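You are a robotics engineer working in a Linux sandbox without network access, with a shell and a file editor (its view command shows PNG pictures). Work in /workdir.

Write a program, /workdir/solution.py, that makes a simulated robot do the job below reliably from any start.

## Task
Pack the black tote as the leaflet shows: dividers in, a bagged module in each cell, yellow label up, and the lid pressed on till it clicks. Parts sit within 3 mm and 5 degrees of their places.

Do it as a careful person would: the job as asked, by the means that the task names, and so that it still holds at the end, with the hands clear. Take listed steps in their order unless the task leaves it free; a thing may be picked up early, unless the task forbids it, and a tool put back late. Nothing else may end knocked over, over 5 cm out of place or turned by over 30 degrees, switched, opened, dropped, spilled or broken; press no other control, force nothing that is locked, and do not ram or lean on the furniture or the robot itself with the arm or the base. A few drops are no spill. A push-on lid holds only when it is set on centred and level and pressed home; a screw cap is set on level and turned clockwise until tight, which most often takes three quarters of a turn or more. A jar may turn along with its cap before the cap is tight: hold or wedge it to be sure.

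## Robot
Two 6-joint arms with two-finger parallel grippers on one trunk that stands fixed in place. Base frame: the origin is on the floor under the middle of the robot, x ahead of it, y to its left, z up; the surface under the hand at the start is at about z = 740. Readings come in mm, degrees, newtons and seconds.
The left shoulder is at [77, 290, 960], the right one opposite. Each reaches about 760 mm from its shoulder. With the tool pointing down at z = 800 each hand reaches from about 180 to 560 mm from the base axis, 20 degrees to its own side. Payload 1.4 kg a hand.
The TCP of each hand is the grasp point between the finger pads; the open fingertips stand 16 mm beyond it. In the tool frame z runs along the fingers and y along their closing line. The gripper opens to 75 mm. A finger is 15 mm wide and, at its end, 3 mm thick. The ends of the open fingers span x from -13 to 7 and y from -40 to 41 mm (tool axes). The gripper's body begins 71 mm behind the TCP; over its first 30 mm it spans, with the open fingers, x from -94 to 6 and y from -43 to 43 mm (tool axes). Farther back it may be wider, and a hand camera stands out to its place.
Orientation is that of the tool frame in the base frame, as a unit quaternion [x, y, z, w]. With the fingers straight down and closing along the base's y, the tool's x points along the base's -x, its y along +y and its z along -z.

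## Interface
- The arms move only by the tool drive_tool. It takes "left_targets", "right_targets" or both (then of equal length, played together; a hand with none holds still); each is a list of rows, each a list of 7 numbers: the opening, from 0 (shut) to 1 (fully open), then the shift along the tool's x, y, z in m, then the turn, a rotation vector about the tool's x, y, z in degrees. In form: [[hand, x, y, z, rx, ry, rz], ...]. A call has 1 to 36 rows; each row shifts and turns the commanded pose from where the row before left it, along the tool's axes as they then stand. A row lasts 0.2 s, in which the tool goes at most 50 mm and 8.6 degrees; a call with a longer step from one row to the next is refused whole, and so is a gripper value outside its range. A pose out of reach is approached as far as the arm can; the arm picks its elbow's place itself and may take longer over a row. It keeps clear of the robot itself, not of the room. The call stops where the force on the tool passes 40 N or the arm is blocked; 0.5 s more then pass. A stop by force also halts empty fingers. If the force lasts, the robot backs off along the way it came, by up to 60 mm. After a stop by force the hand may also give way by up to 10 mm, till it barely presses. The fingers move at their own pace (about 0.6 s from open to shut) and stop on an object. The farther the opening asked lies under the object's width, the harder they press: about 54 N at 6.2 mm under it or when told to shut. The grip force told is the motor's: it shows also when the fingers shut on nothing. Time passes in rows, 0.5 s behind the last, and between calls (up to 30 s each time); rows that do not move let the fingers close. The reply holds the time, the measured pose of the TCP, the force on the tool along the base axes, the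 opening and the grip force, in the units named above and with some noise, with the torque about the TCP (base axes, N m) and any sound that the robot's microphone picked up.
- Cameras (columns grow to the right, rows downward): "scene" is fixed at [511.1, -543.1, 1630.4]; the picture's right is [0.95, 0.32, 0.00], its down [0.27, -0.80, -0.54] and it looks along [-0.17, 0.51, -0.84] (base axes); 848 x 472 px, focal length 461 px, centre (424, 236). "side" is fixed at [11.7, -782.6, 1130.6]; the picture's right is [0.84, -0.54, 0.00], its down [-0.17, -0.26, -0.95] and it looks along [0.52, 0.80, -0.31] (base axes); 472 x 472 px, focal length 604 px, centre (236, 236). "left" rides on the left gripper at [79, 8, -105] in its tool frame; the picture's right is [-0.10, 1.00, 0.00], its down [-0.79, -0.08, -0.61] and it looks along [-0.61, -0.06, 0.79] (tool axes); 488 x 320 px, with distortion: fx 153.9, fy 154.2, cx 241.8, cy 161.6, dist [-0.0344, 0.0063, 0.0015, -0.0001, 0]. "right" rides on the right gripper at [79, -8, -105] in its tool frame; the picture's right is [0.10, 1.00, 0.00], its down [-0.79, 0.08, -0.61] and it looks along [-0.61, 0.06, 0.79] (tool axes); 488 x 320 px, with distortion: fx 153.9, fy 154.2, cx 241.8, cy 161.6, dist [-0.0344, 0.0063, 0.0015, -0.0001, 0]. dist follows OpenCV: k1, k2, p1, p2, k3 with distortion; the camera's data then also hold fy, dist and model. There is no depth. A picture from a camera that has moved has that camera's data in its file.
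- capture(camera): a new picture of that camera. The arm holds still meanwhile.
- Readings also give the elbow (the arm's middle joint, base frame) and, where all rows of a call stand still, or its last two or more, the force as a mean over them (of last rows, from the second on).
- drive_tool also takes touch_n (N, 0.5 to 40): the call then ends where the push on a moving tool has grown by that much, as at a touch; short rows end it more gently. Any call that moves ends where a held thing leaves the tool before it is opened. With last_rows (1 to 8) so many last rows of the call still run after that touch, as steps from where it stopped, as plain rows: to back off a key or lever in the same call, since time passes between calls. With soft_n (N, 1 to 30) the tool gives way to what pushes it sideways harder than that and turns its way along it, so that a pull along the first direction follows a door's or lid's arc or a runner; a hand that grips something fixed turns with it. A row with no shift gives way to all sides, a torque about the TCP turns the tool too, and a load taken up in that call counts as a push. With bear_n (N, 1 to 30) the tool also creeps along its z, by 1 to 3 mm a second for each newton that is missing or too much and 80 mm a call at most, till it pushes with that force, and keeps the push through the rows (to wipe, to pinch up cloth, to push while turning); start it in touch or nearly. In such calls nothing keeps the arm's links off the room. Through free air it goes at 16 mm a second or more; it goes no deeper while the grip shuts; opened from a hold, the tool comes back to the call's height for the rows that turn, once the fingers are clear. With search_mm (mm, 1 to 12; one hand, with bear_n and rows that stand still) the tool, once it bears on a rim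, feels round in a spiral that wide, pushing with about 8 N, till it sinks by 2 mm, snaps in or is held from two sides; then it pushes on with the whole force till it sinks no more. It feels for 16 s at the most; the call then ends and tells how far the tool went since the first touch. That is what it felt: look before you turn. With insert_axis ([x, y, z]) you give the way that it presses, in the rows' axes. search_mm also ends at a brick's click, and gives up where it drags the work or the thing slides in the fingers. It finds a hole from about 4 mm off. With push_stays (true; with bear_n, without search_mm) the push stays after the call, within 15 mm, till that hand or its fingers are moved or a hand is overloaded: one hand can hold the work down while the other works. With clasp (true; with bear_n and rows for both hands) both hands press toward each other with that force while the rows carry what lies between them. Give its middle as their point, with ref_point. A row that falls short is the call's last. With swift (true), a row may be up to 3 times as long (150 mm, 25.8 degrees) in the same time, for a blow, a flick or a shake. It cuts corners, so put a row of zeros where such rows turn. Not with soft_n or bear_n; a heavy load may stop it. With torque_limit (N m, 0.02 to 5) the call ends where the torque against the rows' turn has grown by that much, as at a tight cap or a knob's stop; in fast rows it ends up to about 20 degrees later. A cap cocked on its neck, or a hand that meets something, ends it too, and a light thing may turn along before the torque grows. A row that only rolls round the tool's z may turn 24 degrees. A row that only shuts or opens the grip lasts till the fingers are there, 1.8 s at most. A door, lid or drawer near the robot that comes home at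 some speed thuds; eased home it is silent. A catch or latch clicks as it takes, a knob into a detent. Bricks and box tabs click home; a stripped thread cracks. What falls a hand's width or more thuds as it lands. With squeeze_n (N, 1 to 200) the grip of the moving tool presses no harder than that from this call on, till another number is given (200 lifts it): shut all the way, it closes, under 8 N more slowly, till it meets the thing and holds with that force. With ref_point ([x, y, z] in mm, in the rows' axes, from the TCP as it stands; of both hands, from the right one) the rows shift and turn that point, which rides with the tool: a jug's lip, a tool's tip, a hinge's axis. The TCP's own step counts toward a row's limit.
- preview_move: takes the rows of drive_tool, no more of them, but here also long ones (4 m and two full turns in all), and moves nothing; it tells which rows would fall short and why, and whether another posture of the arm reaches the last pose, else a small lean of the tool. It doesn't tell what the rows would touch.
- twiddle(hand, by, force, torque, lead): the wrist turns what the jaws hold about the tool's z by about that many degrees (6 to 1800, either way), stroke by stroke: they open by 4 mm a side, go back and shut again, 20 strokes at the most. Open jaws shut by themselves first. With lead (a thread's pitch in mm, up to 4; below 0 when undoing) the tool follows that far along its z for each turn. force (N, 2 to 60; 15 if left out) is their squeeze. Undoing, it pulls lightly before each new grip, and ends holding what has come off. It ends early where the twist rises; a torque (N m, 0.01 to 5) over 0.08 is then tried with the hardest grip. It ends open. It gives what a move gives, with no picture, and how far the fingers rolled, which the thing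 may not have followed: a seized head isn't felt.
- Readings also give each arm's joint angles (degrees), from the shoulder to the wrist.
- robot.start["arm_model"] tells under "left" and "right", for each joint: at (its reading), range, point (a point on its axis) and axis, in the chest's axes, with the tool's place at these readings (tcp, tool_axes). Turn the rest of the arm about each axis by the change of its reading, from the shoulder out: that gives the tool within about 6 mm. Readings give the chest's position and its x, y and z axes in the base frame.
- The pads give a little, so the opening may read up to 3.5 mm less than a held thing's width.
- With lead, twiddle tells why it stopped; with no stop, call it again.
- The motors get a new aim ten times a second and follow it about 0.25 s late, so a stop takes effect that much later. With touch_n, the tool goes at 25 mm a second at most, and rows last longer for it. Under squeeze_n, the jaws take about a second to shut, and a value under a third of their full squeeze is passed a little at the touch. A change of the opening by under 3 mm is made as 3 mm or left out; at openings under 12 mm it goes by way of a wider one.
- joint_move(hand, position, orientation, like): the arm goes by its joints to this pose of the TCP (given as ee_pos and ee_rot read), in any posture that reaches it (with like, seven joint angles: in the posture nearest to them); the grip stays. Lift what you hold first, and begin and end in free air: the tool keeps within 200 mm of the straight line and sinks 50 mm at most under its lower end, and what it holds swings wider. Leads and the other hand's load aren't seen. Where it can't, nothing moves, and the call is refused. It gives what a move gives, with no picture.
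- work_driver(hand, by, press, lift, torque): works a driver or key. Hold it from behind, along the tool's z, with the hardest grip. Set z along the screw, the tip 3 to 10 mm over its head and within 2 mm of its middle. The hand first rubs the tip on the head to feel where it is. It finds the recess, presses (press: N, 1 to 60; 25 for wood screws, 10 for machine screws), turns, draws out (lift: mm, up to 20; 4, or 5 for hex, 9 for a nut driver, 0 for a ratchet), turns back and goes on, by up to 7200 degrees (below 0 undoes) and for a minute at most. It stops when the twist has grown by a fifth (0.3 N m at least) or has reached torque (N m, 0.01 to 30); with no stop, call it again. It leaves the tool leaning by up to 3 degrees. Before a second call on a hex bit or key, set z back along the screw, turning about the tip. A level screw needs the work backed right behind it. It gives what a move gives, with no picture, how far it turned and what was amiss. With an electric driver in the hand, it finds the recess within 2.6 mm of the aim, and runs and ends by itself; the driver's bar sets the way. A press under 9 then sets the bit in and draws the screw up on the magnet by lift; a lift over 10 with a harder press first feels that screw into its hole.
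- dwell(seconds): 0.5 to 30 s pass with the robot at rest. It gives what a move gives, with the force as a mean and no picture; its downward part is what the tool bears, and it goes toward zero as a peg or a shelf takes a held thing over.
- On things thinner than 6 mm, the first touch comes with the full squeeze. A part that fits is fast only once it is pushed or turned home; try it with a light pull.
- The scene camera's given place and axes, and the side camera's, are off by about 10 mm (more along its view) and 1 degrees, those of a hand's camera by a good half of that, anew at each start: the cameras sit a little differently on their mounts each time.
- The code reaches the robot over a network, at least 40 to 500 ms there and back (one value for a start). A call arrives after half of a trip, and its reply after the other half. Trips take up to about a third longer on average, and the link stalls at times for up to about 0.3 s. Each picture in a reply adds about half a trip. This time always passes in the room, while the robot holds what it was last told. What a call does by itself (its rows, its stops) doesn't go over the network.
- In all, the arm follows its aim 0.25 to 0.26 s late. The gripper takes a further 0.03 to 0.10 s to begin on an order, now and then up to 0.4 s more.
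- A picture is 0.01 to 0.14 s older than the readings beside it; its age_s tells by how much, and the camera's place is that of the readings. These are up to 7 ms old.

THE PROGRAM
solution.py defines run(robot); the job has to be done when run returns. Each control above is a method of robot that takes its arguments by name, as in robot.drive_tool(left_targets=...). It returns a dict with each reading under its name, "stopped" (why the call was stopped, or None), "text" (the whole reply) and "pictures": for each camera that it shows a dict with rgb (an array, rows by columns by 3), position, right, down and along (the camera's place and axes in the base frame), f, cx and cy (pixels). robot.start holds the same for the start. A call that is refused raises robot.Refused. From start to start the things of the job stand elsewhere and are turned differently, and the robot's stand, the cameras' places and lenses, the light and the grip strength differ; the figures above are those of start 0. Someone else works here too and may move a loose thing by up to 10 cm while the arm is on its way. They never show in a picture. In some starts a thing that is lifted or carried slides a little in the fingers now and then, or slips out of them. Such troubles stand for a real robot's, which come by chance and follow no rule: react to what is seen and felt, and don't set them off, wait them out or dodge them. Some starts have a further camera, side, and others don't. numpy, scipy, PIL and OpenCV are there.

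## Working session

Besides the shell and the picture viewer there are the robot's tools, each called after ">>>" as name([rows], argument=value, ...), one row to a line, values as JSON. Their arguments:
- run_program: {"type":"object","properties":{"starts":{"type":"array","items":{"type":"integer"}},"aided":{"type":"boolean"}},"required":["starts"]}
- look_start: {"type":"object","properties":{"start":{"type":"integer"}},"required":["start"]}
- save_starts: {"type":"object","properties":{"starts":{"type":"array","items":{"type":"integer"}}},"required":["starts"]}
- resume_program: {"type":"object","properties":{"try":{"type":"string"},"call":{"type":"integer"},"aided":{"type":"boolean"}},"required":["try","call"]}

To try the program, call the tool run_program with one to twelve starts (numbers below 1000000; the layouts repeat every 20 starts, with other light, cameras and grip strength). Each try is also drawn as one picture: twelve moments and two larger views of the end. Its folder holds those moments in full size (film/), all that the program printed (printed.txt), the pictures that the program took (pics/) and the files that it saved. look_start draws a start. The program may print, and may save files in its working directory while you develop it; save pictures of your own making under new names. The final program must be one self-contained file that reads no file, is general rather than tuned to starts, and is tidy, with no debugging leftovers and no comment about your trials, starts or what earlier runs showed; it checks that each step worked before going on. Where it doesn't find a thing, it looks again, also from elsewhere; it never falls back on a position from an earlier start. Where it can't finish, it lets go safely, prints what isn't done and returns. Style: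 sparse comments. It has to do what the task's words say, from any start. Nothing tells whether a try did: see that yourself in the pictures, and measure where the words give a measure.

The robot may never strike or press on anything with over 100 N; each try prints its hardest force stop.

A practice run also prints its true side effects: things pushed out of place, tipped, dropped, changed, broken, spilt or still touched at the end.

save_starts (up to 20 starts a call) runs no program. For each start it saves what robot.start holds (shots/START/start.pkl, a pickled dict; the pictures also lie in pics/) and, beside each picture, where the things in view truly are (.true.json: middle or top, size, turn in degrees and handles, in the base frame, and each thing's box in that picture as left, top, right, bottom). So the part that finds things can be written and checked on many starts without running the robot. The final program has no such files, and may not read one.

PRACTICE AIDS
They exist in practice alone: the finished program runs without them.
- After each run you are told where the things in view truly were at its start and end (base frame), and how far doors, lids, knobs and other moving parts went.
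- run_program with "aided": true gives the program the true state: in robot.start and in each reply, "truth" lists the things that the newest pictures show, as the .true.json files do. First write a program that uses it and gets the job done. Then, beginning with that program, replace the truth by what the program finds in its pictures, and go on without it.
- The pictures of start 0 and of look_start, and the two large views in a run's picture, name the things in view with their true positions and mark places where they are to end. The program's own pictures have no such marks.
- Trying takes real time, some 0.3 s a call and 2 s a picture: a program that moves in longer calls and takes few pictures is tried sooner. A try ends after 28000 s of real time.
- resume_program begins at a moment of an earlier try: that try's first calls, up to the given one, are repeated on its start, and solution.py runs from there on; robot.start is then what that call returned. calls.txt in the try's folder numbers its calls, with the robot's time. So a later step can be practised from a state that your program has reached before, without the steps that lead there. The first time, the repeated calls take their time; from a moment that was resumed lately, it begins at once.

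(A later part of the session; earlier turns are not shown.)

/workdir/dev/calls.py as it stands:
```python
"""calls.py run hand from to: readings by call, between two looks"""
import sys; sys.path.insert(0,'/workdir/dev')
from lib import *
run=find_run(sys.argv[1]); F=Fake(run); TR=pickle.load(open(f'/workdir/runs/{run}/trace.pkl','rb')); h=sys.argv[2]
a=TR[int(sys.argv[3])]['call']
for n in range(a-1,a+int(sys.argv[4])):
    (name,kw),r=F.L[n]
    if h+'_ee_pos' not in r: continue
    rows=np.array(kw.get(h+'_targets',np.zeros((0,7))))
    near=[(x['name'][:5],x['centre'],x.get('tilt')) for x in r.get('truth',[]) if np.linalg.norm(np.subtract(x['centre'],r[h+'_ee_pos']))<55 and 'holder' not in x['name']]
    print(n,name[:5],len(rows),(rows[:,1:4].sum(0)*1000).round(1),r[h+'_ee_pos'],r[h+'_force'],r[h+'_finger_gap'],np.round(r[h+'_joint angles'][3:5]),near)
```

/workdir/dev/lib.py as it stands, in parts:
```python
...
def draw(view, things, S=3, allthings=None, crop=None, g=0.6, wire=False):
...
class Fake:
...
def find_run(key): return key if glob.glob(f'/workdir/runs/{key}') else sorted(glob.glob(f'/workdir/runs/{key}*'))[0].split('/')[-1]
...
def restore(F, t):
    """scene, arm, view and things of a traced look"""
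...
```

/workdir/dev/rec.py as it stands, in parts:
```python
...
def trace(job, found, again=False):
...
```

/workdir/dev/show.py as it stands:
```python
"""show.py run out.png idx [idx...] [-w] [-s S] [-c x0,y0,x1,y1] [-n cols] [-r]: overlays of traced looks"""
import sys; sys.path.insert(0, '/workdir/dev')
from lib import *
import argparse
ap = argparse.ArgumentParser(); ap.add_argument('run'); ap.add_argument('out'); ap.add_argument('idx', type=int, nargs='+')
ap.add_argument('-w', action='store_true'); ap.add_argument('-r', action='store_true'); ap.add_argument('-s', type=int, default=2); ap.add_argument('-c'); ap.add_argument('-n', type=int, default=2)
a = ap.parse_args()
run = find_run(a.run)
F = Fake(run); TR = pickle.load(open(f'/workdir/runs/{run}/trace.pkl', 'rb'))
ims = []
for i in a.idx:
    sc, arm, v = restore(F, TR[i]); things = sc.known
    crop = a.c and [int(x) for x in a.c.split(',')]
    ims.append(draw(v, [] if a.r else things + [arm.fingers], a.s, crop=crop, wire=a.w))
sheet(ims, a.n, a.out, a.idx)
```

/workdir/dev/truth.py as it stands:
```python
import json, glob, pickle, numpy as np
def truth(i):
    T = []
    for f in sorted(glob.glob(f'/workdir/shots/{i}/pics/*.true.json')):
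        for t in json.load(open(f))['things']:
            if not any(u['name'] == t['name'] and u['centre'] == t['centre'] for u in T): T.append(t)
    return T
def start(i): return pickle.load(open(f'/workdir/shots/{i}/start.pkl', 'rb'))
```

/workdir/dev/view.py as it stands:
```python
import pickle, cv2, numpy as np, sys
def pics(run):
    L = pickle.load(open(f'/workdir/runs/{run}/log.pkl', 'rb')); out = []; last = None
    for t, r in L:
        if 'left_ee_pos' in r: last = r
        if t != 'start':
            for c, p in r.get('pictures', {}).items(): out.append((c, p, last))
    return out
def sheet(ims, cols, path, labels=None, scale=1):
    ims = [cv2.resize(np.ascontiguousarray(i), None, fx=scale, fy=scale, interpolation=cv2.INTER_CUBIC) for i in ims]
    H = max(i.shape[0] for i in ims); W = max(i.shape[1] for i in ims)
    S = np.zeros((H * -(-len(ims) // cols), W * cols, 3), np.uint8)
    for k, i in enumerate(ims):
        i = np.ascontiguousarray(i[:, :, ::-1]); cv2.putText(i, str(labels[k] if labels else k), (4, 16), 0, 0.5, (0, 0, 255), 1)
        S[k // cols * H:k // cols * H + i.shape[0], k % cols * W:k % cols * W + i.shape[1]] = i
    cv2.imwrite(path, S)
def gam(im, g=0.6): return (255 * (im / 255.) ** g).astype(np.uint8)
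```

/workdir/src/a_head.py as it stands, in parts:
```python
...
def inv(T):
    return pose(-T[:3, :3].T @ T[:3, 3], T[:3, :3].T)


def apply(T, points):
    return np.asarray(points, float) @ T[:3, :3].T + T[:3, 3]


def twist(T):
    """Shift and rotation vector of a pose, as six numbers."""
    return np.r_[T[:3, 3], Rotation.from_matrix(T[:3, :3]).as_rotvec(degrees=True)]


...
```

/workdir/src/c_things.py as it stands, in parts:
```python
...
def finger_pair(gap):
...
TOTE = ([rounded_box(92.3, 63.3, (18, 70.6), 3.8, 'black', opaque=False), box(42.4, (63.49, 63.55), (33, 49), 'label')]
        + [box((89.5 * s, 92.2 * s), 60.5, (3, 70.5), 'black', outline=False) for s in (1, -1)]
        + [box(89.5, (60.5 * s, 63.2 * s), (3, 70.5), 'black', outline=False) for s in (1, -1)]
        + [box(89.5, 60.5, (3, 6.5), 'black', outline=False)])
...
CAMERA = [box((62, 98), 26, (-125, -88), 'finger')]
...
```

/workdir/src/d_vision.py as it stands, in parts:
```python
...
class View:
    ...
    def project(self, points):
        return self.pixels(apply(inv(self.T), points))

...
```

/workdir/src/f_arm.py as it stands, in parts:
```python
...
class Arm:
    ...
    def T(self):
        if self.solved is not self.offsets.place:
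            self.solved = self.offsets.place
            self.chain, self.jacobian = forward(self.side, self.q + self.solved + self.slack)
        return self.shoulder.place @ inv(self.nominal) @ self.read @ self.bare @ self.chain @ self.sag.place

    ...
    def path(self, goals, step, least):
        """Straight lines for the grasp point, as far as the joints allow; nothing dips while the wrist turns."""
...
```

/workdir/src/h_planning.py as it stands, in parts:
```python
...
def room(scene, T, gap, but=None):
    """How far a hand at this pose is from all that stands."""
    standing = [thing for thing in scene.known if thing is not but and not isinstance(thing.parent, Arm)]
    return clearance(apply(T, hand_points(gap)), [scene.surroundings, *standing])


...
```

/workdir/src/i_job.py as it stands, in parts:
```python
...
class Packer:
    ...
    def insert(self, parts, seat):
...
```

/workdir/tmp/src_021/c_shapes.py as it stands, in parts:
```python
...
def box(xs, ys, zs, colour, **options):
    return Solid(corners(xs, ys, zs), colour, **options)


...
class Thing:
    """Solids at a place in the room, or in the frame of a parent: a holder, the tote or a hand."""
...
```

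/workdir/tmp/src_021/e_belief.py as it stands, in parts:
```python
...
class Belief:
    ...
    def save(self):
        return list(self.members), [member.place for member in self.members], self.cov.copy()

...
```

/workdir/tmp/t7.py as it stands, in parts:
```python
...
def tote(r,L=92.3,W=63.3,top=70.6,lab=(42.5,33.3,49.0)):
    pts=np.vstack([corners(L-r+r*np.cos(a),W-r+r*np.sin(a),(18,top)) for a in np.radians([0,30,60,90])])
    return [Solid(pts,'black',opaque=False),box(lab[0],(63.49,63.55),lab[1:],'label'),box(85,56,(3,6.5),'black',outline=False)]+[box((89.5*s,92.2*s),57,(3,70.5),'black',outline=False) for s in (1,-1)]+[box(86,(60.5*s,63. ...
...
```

```bash
cd /workdir && sed -n 159,212p runs/024_start14/log.txt | cut -c1-200; python3 dev/calls.py 024_start14 right 66 26 | cut -c1-230; python3 dev/show.py 024_start14 tmp/a.png 66 67 -s 2 -n 1
```

```text
p58 plan module 5.47 (right,[0.0 0.0 60.3],[-61.6 0.0 169.1])
p59 at part (78,78) [447.8 -410.2 745.0]
p60 at part (98,98) [447.8 -410.3 745.0]
p60 gripped 20.30 33.40 [-0.3 1.1 0.3] [-0.4 -0.7 -1.8 -0.0 -0.1 0.1]
p62 held (126,130) (191,196) off [-2.9 -2.7 82.8 -0.5 0.4 -0.3]
p62   low [-1.8 -0.7 75.2 0.0 0.2 -0.4] [2.4 0.1 -0.3] 0.80
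p62   low [-1.7 -1.3 70.1 -0.2 0.2 -0.3] [0.5 -1.2 0.0] 2.14
p62   low [-1.6 -0.7 68.2 -0.0 0.2 -0.3] [0.1 1.1 -0.5] 2.18
p62   cen [1.6 0.7 0.0 0.0 -0.2 0.3]
p62   cen [0.6 1.0 0.0 0.1 -0.2 0.1]
p64 held (120,122) (175,178) off [-1.3 -1.5 68.0 -0.1 0.1 -0.2]
p64   cen [1.3 1.5 0.0 0.1 -0.1 0.2]
p64   cen [1.3 1.5 0.0 0.1 -0.1 0.2]
p64   cen [1.2 -0.7 0.0 -0.2 -0.1 0.2]
p66 held (123,124) (176,179) off [-1.2 0.6 64.1 0.2 0.1 -0.2]
p66   cen [1.2 -0.6 0.0 -0.2 -0.1 0.2]
p66   low [-0.6 -1.7 62.7 -0.5 -0.1 -0.2] [7.2 0.3 -0.1] 3.14
p66   low [-0.5 -1.6 56.9 -0.3 -0.1 -0.1] [-0.3 0.1 0.4] 3.23
p66   low [0.2 0.5 49.3 -0.1 0.0 -0.0] [-6.6 -0.9 0.4] 1.12
p66   low [1.9 1.6 41.5 0.6 -0.2 0.2] [-4.1 0.5 0.4] -0.53
p66   low [1.6 2.0 38.5 0.5 -0.2 0.2] [1.3 0.9 -0.4] -1.91
p68 held (98,100) (154,157) off [1.4 1.5 37.9 0.5 -0.3 0.1]
p68   low [0.9 1.1 34.0 0.3 -0.3 0.1] [-0.8 0.7 0.6] 0.52
p68   low [1.2 0.3 29.4 -0.1 -0.4 -0.0] [-8.2 -0.7 0.3] 1.20
p68   low [1.5 -0.5 25.8 -0.2 -0.4 0.1] [-6.7 -0.4 0.6] 3.66
p68   low [1.1 -0.3 25.3 -0.1 -0.2 0.1] [-3.4 0.1 0.9] 7.52
p68   low [1.0 -0.4 25.0 -0.1 -0.3 -0.2] [-2.1 -1.2 2.2] 10.10
p68   low [1.1 -0.6 25.0 -0.2 -0.3 -0.0] [1.9 -0.1 4.9] 12.98
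p68   low [1.0 -0.4 24.6 -0.3 -0.2 -0.0] [-4.0 -0.6 3.5] 16.02
p68 SETBACK the module does not go in
p68 plan module 0.46 (right,[0.7 -0.0 59.4],[61.8 0.0 -169.0])
p70 held (134,135) (184,191) off [-0.1 1.6 84.8 0.8 0.4 -0.0]
p70   low [0.0 0.1 74.4 0.1 0.2 -0.1] [1.6 -0.2 0.0] 0.21
p70   low [0.3 -0.1 68.4 -0.1 0.2 -0.1] [7.2 0.4 0.0] 0.79
p70   cen [-0.3 0.1 -0.0 0.1 -0.2 0.1]
p72 held (123,124) (174,177) off [-0.0 0.9 66.4 0.1 0.2 -0.1]
p72   cen [0.0 -0.9 0.0 -0.1 -0.2 0.1]
p72   low [-0.3 -0.7 63.8 -0.2 0.2 -0.1] [6.6 0.6 -0.5] 2.39
p72   low [-0.9 -1.3 59.4 -0.4 0.1 -0.3] [5.2 0.9 -0.2] 3.92
p72   low [-0.8 -0.8 53.0 -0.4 0.2 -0.2] [-4.8 -0.6 0.0] 2.84
p72   low [0.2 -1.4 45.4 -0.2 0.1 0.2] [7.2 0.2 -0.8] 1.40
p72   low [-0.6 0.9 38.2 0.1 0.2 0.3] [1.0 0.0 0.4] 0.46
p74 held (100,101) (152,156) off [0.1 1.2 37.9 0.1 0.2 0.3]
p74   low [0.2 0.3 34.3 0.1 0.2 0.3] [-3.2 0.9 0.3] 3.19
p74   low [0.6 -0.3 27.0 -0.2 -0.0 0.1] [-7.0 -0.7 -1.0] 1.83
p74   low [0.7 -1.0 24.9 -0.4 -0.0 0.2] [-0.6 0.1 1.3] 4.68
p74   low [0.4 -1.0 24.6 -0.3 0.1 0.1] [-4.2 -0.7 1.6] 7.78
p74   low [0.6 -1.6 25.0 -0.6 -0.1 -0.1] [2.0 0.8 3.6] 11.36
p74   low [0.3 -1.7 24.6 -0.5 -0.0 -0.0] [-1.5 0.4 3.6] 13.58
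p74   low [0.6 -1.4 24.7 -0.3 -0.1 0.0] [-4.1 -0.6 4.3] 15.87
p74   low [0.7 -1.6 24.7 -0.3 -0.1 -0.1] [-0.2 -0.7 5.4] 18.61
p74 SETBACK the module does not go in
p74 plan module 0.51 (right,[0.6 -0.0 59.4],[61.9 0.0 -169.0])
p76 held (129,129) (169,172) off [-1.6 0.8 79.9 1.1 0.2 -0.2]
312 drive 2 [-3.   0.3  5.5] [577.6, -69.9, 865.7] [7.2, 0.3, -0.1] 20.3 [41. 63.] [('bagge', [577.0, -76.0, 838.0], 0)]
313 drive 2 [-4.1 -0.2  4.3] [577.7, -69.8, 859.9] [-0.3, 0.1, 0.4] 20.3 [42. 62.] [('bagge', [577.0, -76.0, 833.0], 0)]
314 drive 2 [-3.3  0.1  4.4] [575.9, -69.1, 852.3] [-6.6, -0.9, 0.4] 20.3 [44. 61.] [('bagge', [576.0, -76.0, 825.0], 0)]
315 drive 2 [-4.   0.1  4.6] [575.9, -68.5, 844.6] [-4.1, 0.5, 0.4] 20.3 [42. 62.] [('bagge', [575.0, -75.0, 818.0], 1)]
316 drive 1 [-1.5  0.3  1. ] [575.4, -68.8, 841.5] [1.3, 0.9, -0.4] 20.3 [43. 60.] [('bagge', [575.0, -75.0, 814.0], 1)]
317 dwell 0 [0. 0. 0.] [575.4, -68.8, 841.5] [2.5, 0.0, -1.3] 20.3 [43. 60.] [('bagge', [575.0, -75.0, 814.0], 1)]
320 drive 2 [-4.2 -0.2  4.7] [575.1, -68.4, 837.6] [-0.8, 0.7, 0.6] 20.3 [44. 59.] [('bagge', [574.0, -75.0, 810.0], 1)]
321 drive 2 [-3.3  1.   4.2] [576.1, -69.1, 832.9] [-8.2, -0.7, 0.3] 20.3 [45. 58.] [('bagge', [575.0, -75.0, 806.0], 0)]
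322 drive 2 [-4.6  0.1  4.1] [577.1, -69.7, 829.3] [-6.7, -0.4, 0.6] 20.3 [46. 57.] [('bagge', [576.0, -75.0, 802.0], 0)]
323 drive 2 [-3.3 -0.   2.9] [576.6, -69.0, 828.8] [-3.4, 0.1, 0.9] 20.3 [45. 57.] [('bagge', [576.0, -75.0, 802.0], 0)]
324 drive 1 [-1.7 -0.   2.4] [576.3, -68.3, 828.5] [-2.1, -1.2, 2.2] 20.3 [45. 57.] [('bagge', [576.0, -74.0, 802.0], 0)]
325 drive 1 [-1.7 -0.3  2.3] [576.4, -68.2, 828.5] [1.9, -0.1, 4.9] 20.3 [45. 57.] [('bagge', [576.0, -74.0, 802.0], 0)]
326 drive 1 [-2.4 -0.4  2.5] [576.2, -68.2, 828.1] [-4.0, -0.6, 3.5] 20.3 [46. 57.] [('bagge', [576.0, -74.0, 802.0], 0)]
327 drive 1 [ 10.2  -0.3 -11.8] [574.7, -69.3, 829.3] [-7.6, -0.5, 0.9] 20.3 [45. 58.] [('bagge', [574.0, -75.0, 802.0], 1)]
328 drive 3 [ 29.4  -2.1 -37.4] [573.2, -70.4, 870.3] [3.1, 0.8, -0.7] 20.3 [39. 67.] [('bagge', [571.0, -75.0, 842.0], 2)]
329 dwell 0 [0. 0. 0.] [573.2, -70.2, 870.1] [-0.8, -0.3, -0.9] 20.3 [39. 67.] [('bagge', [571.0, -75.0, 842.0], 2)]
330 drive 0 [0. 0. 0.] [573.3, -70.2, 870.4] [0.2, 0.4, -1.5] 20.3 [39. 67.] [('bagge', [571.0, -75.0, 843.0], 2)]
331 drive 3 [ 6.   2.3 -9.2] [576.2, -70.7, 887.9] [-0.6, -0.4, 0.8] 20.3 [35. 70.] [('bagge', [574.0, -76.0, 861.0], 1)]
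332 drive 0 [0. 0. 0.] [576.2, -70.6, 887.9] [-0.3, -0.3, -0.9] 20.3 [35. 70.] [('bagge', [574.0, -76.0, 861.0], 1)]
333 dwell 0 [0. 0. 0.] [576.2, -70.7, 887.9] [-1.4, -0.1, 0.3] 20.3 [35. 70.] [('bagge', [575.0, -76.0, 861.0], 1)]
336 drive 2 [-5.2  0.7  6.6] [577.1, -70.8, 877.4] [1.6, -0.2, 0.0] 20.3 [38. 67.] [('bagge', [576.0, -75.0, 850.0], 1)]
```

View /workdir/tmp/a.png

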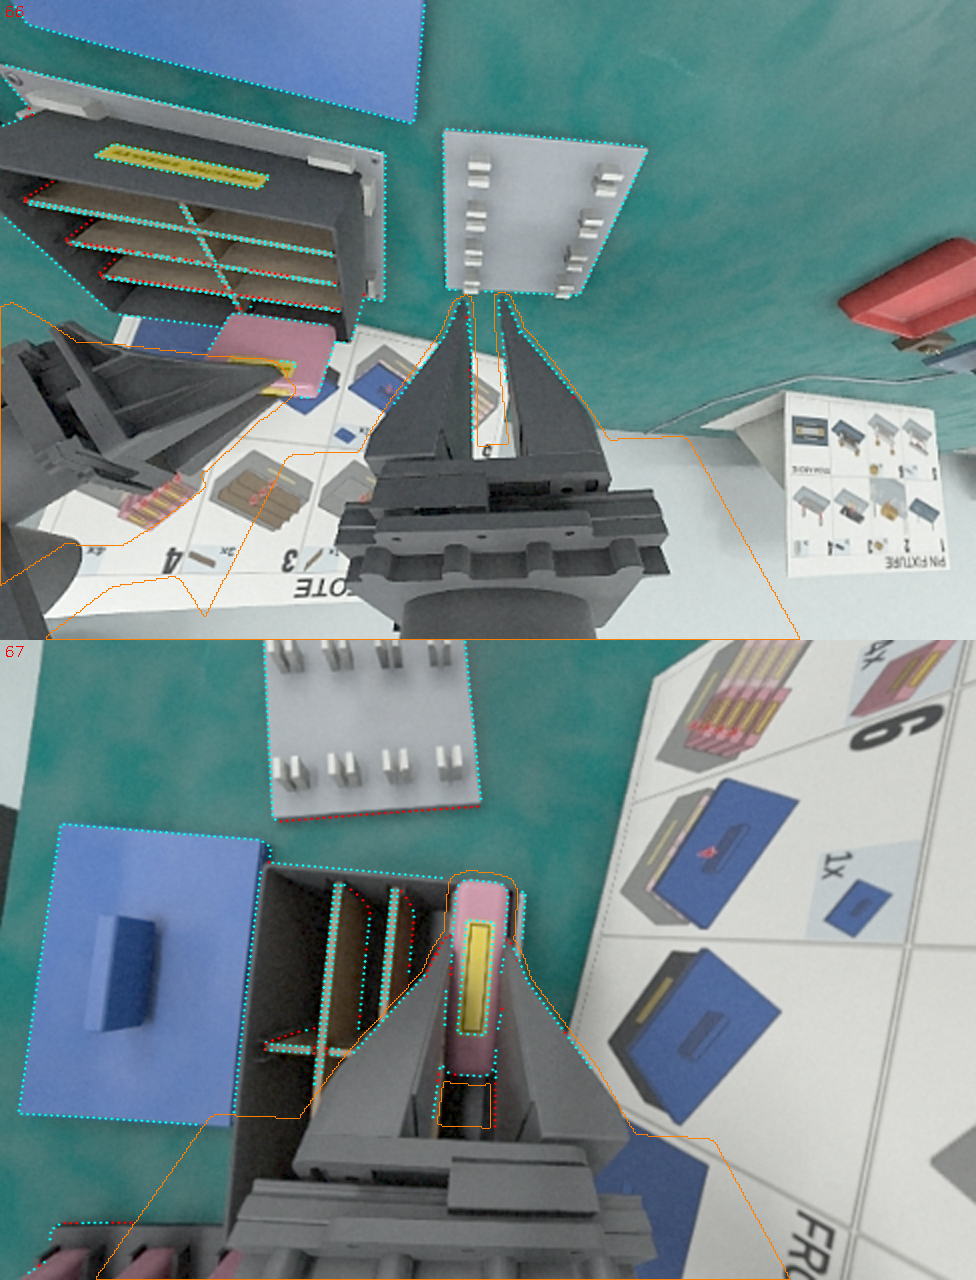

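```bash
cd /workdir && ls runs/024_start14 runs/024_start14/film; python3 dev/show.py 024_start14 tmp/a.png 68 -s 4 -n 1 -c 0,100,200,260; python3 - <<'E'
from PIL import Image
import glob
for f in sorted(glob.glob('/workdir/runs/024_start14/film/*'))[:3]: print(f, Image.open(f).size)
E
```

```text
runs/024_start14:
calls.txt
film
film.png
log.pkl
log.txt
pics
printed.txt
snaps.pkl
solution.py
trace.pkl

runs/024_start14/film:
00_0s.png
01_38s.png
02_91s.png
03_130s.png
04_193s.png
05_271s.png
06_378s.png
07_521s.png
08_712s.png
09_838s.png
10_979s.png
11_1073s.png
/workdir/runs/024_start14/film/00_0s.png (640, 400)
/workdir/runs/024_start14/film/01_38s.png (640, 400)
/workdir/runs/024_start14/film/02_91s.png (640, 400)
```

View /workdir/tmp/a.png

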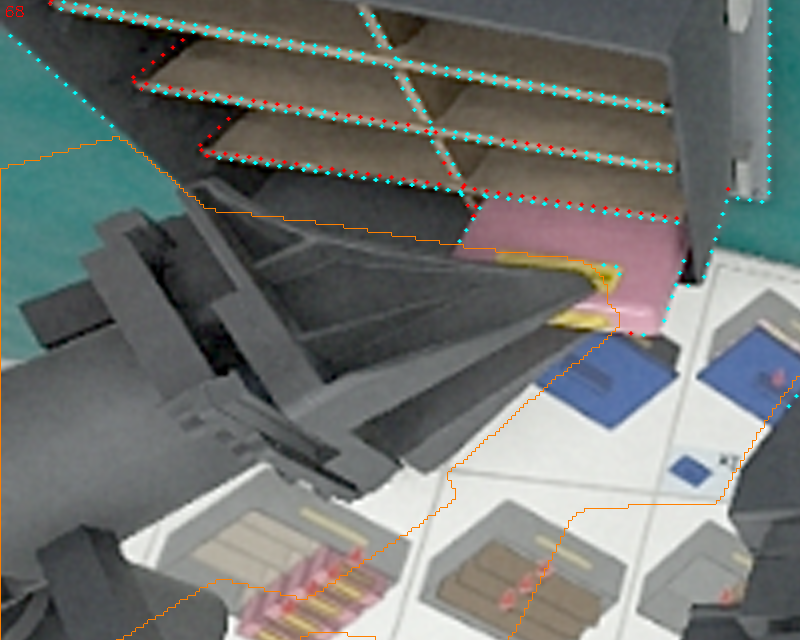

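```bash
cd /workdir && cat dev/lib.py | sed -n 1,140p; python3 - <<'E'
from PIL import Image
ims=[Image.open(f'/workdir/runs/024_start14/film/{n}.png') for n in ('06_378s','07_521s','08_712s','09_838s','10_979s','11_1073s')]
W=Image.new('RGB',(1280,1200))
for i,im in enumerate(ims): W.paste(im,((i%2)*640,(i//2)*400))
W.save('/workdir/tmp/a.png')
E
```

```text
import sys, pickle, glob
sys.path.insert(0, '/workdir/dev')
import numpy as np
np.set_printoptions(precision=2, suppress=True, linewidth=200)
for _f in sorted(glob.glob('/workdir/src/*.py')):
    exec(compile(open(_f).read(), _f, 'exec'))
from view import pics, sheet, gam
from truth import truth, start
def cam_pose(p): 
    R = np.array([p['right'], p['down'], p['along']]).T; u, _, v = np.linalg.svd(R)
    return pose(p['position'], u @ v)
def read_pose(r, h): return pose(r[h + '_ee_pos'], Rotation.from_quat(r[h + '_ee_rot']).as_matrix())
def draw(view, things, S=3, allthings=None, crop=None, g=0.6, wire=False):
    im = cv2.resize(gam(view.rgb.clip(0, 255), g), None, fx=S, fy=S, interpolation=cv2.INTER_CUBIC)
    px = lambda uv: tuple(int(round(((x + .5) * S - .5) * 8)) for x in uv)
    cs, _ = cv2.findContours(cv2.resize((view.hidden[False] > 0).astype(np.uint8), None, fx=S, fy=S, interpolation=cv2.INTER_NEAREST), cv2.RETR_LIST, cv2.CHAIN_APPROX_SIMPLE)
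    cv2.drawContours(im, cs, -1, (255, 128, 0), 1)
    for t in things:
        if wire:
            for s in t.solids:
                for a, b in s.ends:
                    L = apply(inv(view.T) @ t.T, np.linspace(a, b, 12))
                    L = L[L[:, 2] > 5]
                    uv = view.pixels(L).clip(-2000, 2000)
                    for u, v in zip(uv, uv[1:]): cv2.line(im, px(u), px(v), (255, 0, 255), 1, cv2.LINE_AA, 3)
        else:
            P, N, C = outline(view, t, allthings or things)
            U = view.project(apply(t.T, P)); o, w = find_edges(view, t, U, N, C, 2)
            for uv, ok in zip(U, (w > 0.3) & (abs(o) < 1.2)): cv2.circle(im, px(uv), 3 * S, (0, 255, 255) if ok else (255, 0, 0), -1, cv2.LINE_AA, 3)
    if crop: im = im[crop[1] * S:crop[3] * S, crop[0] * S:crop[2] * S]
    return im

def log(*a): print(*[round(x, 2) if isinstance(x, float) else x for x in a])
class Fake:
    def __init__(s, run):
        s.L = pickle.load(open(f'/workdir/runs/{run}/log.pkl', 'rb')); s.start = s.L[0][1]; s.old = int(run[:3]) < 18
    def capture(s, camera): return s.now
    def shots(s, sc):
        for t, r in s.L[1:]:
            if 'left_ee_pos' in r:
                for a in sc.arms: a.note(r)
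            elif r.get('pictures'):
                s.now = r; yield [a for a in sc.arms if a.hand in r['pictures']][0]

def find_run(key): return key if glob.glob(f'/workdir/runs/{key}') else sorted(glob.glob(f'/workdir/runs/{key}*'))[0].split('/')[-1]
def set_arm(x, s):
    x.camera.place, x.offsets.place, x.sag.place = s[:3]
    x.shoulder.place, x.slack = s[3:] if len(s) > 3 else (x.nominal, np.zeros(6))
    x.solved = None
def restore(F, t):
    """scene, arm, view and things of a traced look"""
    sc = Scene(F); arm = [x for x in sc.arms if x.hand == t['hand']][0]
    last = [r for n, r in F.L[:t['call']] if 'left_ee_pos' in r][-1]
    for x in sc.arms:
        x.note(last); set_arm(x, t['arms'][x.hand])
    F.now = F.L[t['call']][1]
    if F.old: arm.read = camera_pose(F.now['pictures'][arm.hand]) @ inv(arm.mount)
    for k, T, c, f in t['things']:
        th = sc.all[k]; a = [x for x in sc.arms if x.hand == c]
        if a: sc.put(th, a[0], inv(a[0].T) @ T, np.ones(6)); a[0].held = th
        else: sc.put(th, None, T, th.leeway)
    return sc, arm, arm.picture()
```

View /workdir/tmp/a.png

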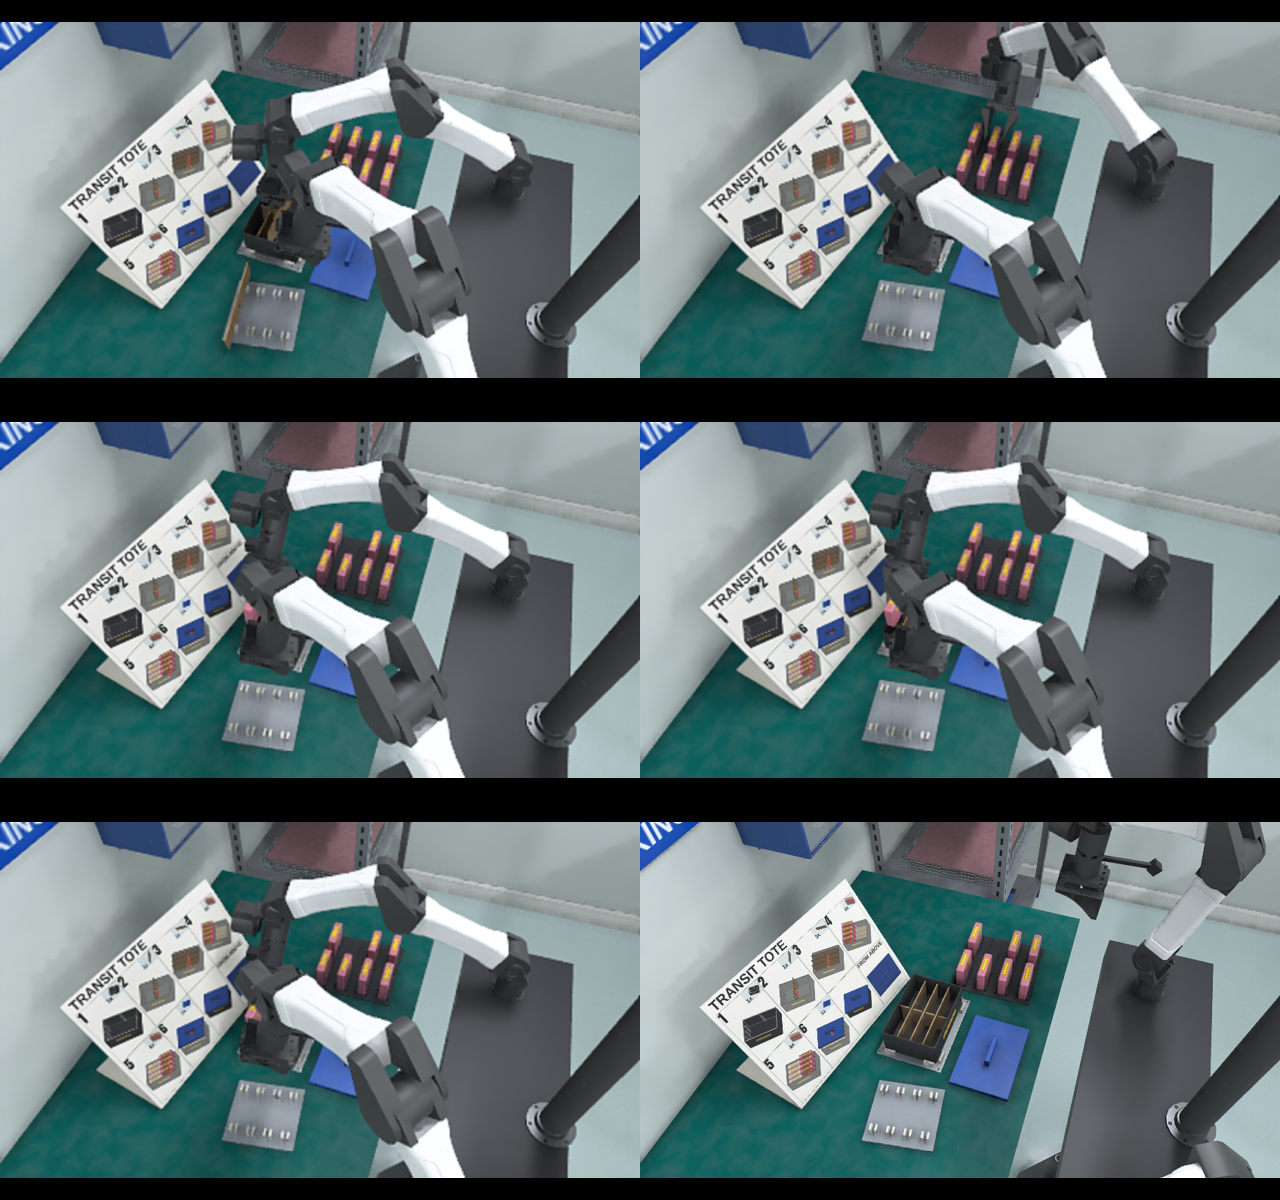

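```bash
cd /workdir && cat > dev/handwire.py <<'E'
"""handwire.py run out idx crop S: the other hand's model in a look"""
import sys; sys.path.insert(0,'/workdir/dev')
from lib import *
run=find_run(sys.argv[1]); F=Fake(run); TR=pickle.load(open(f'/workdir/runs/{run}/trace.pkl','rb'))
sc,arm,v=restore(F,TR[int(sys.argv[3])]); o=arm.other
hand=Thing(solids=finger_pair(o.gap)+CAMERA+[box((-94,6),43,(-101,-71),'')],place=o.T)
crop=[int(x) for x in sys.argv[4].split(',')]; S=int(sys.argv[5])
print(twist(o.T), room(sc,o.T,o.gap), o.T)
sheet([draw(v,[hand,Thing(solids=TOTE[:1],place=sc.tote.T)],S,crop=crop,wire=True,g=0.45)],1,sys.argv[2],[0])
E
python3 dev/handwire.py 024_start14 tmp/a.png 68 0,60,220,270 5
```

```text
[ 579.24  -74.88  844.32 -104.18 -103.21  -37.88] 19.456740099600097 [[  0.01   1.    -0.   579.24]
 [  0.76  -0.01   0.65 -74.88]
 [  0.65  -0.01  -0.76 844.32]
 [  0.     0.     0.     1.  ]]
```

View /workdir/tmp/a.png

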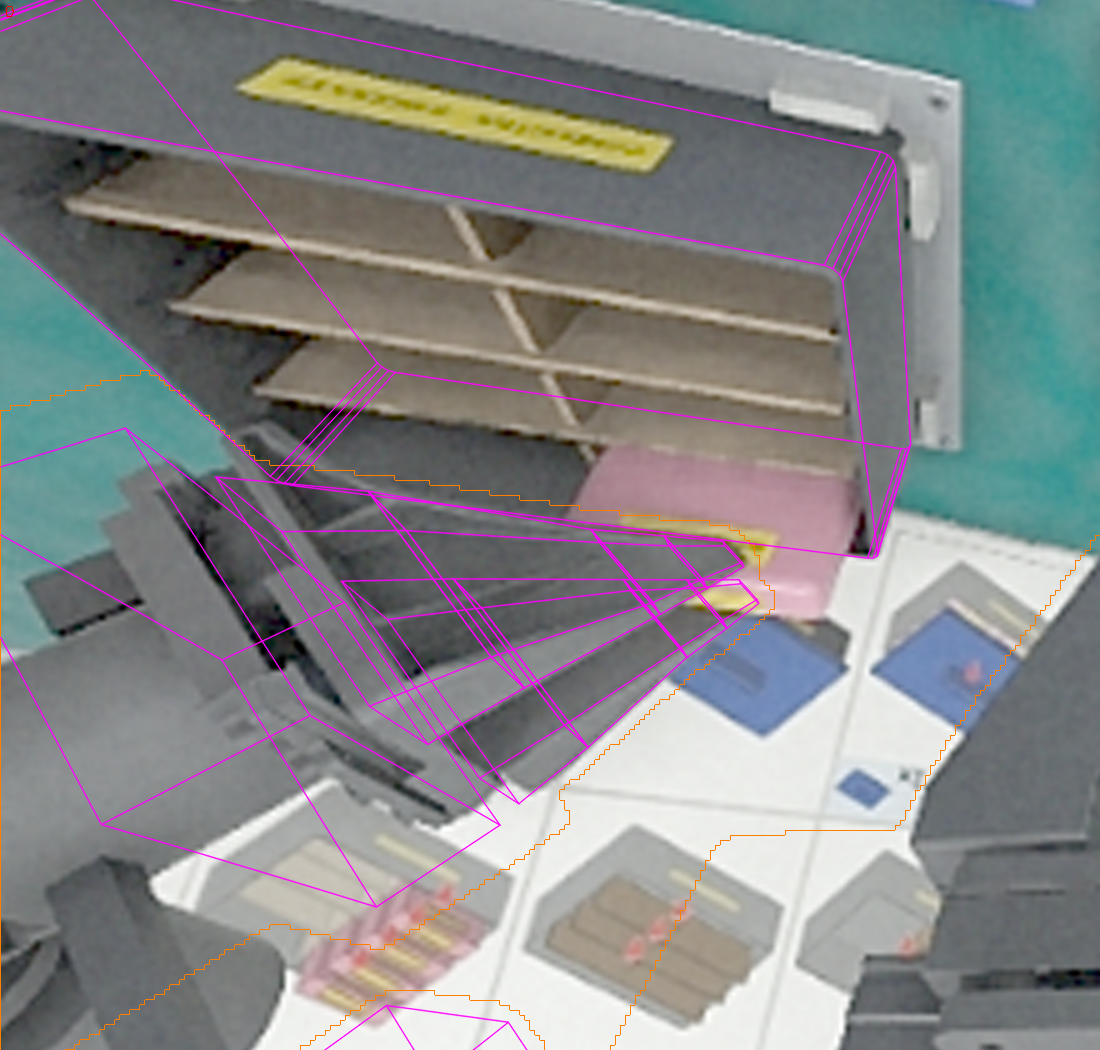

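```bash
cd /workdir && cat > dev/profile.py <<'E'
"""profile.py: the other hand, rectified onto a plane through its finger"""
import sys; sys.path.insert(0,'/workdir/dev')
from lib import *
cands=[]
for run in sys.argv[1:]:
    F=Fake(run); TR=pickle.load(open(f'/workdir/runs/{run}/trace.pkl','rb'))
    for i in range(10,len(TR),2):
        sc,arm,v=restore(F,TR[i]); o=arm.other
        eye=apply(inv(o.T),v.T[:3,3])-[-60,0,-50]; d=np.linalg.norm(eye)
        uv=v.project(apply(o.T,[[-80,0,-50],[0,0,0]]))
        if abs(eye[1])/d>0.85 and (np.abs(uv-v.size/2)<v.size/2-10).all() and v.hidden[False][int(uv[0,1]),int(uv[0,0])]>=0:
            xs,zs=np.meshgrid(np.arange(-125,20,0.25),np.arange(-110,25,0.25))
            y=np.sign(eye[1])*(o.gap/2+12)
            U=v.project(apply(o.T,np.c_[xs.ravel(),0*xs.ravel()+y,zs.ravel()])).reshape(*xs.shape,2).astype(np.float32)
            im=cv2.remap(gam(v.rgb.clip(0,255),0.5),U[...,0],U[...,1],cv2.INTER_CUBIC)
            for x in range(-120,20,20): cv2.line(im,((x+125)*4,0),((x+125)*4,8),(255,0,0)); cv2.putText(im,str(x),((x+125)*4-10,20),0,0.4,(255,0,0))
            for z in range(-100,25,20): cv2.putText(im,str(z),(0,(z+110)*4+4),0,0.4,(255,0,0))
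            for x in range(-120,20,10):
                for z in range(-100,25,10): cv2.circle(im,((x+125)*4,(z+110)*4),1,(255,0,0),-1)
            for s in finger_pair(o.gap)[:4]:
                for a,b in s.ends: cv2.line(im,(int((a[0]+125)*4),int((a[2]+110)*4)),(int((b[0]+125)*4),int((b[2]+110)*4)),(255,0,255))
            cands.append((-abs(eye[1])/d+d/2000,f'{run[4:]}:{i} {(eye).round()}',im))
cands.sort(key=lambda c:c[0]); c=cands[:24:4]
print([x[1] for x in c])
sheet([x[2] for x in c],3,'tmp/a.png',[x[1] for x in c])
E
python3 dev/profile.py 024_start2 024_start9 024_start37
```

```text
['start2:40 [ -41. -249.  -13.]', 'start2:42 [ -42. -248.  -29.]', 'start2:138 [-61. 223.  -7.]', 'start9:40 [  3. 292. -31.]', 'start9:28 [ 18. 304. -13.]', 'start9:34 [ 24. 301.  29.]']
```

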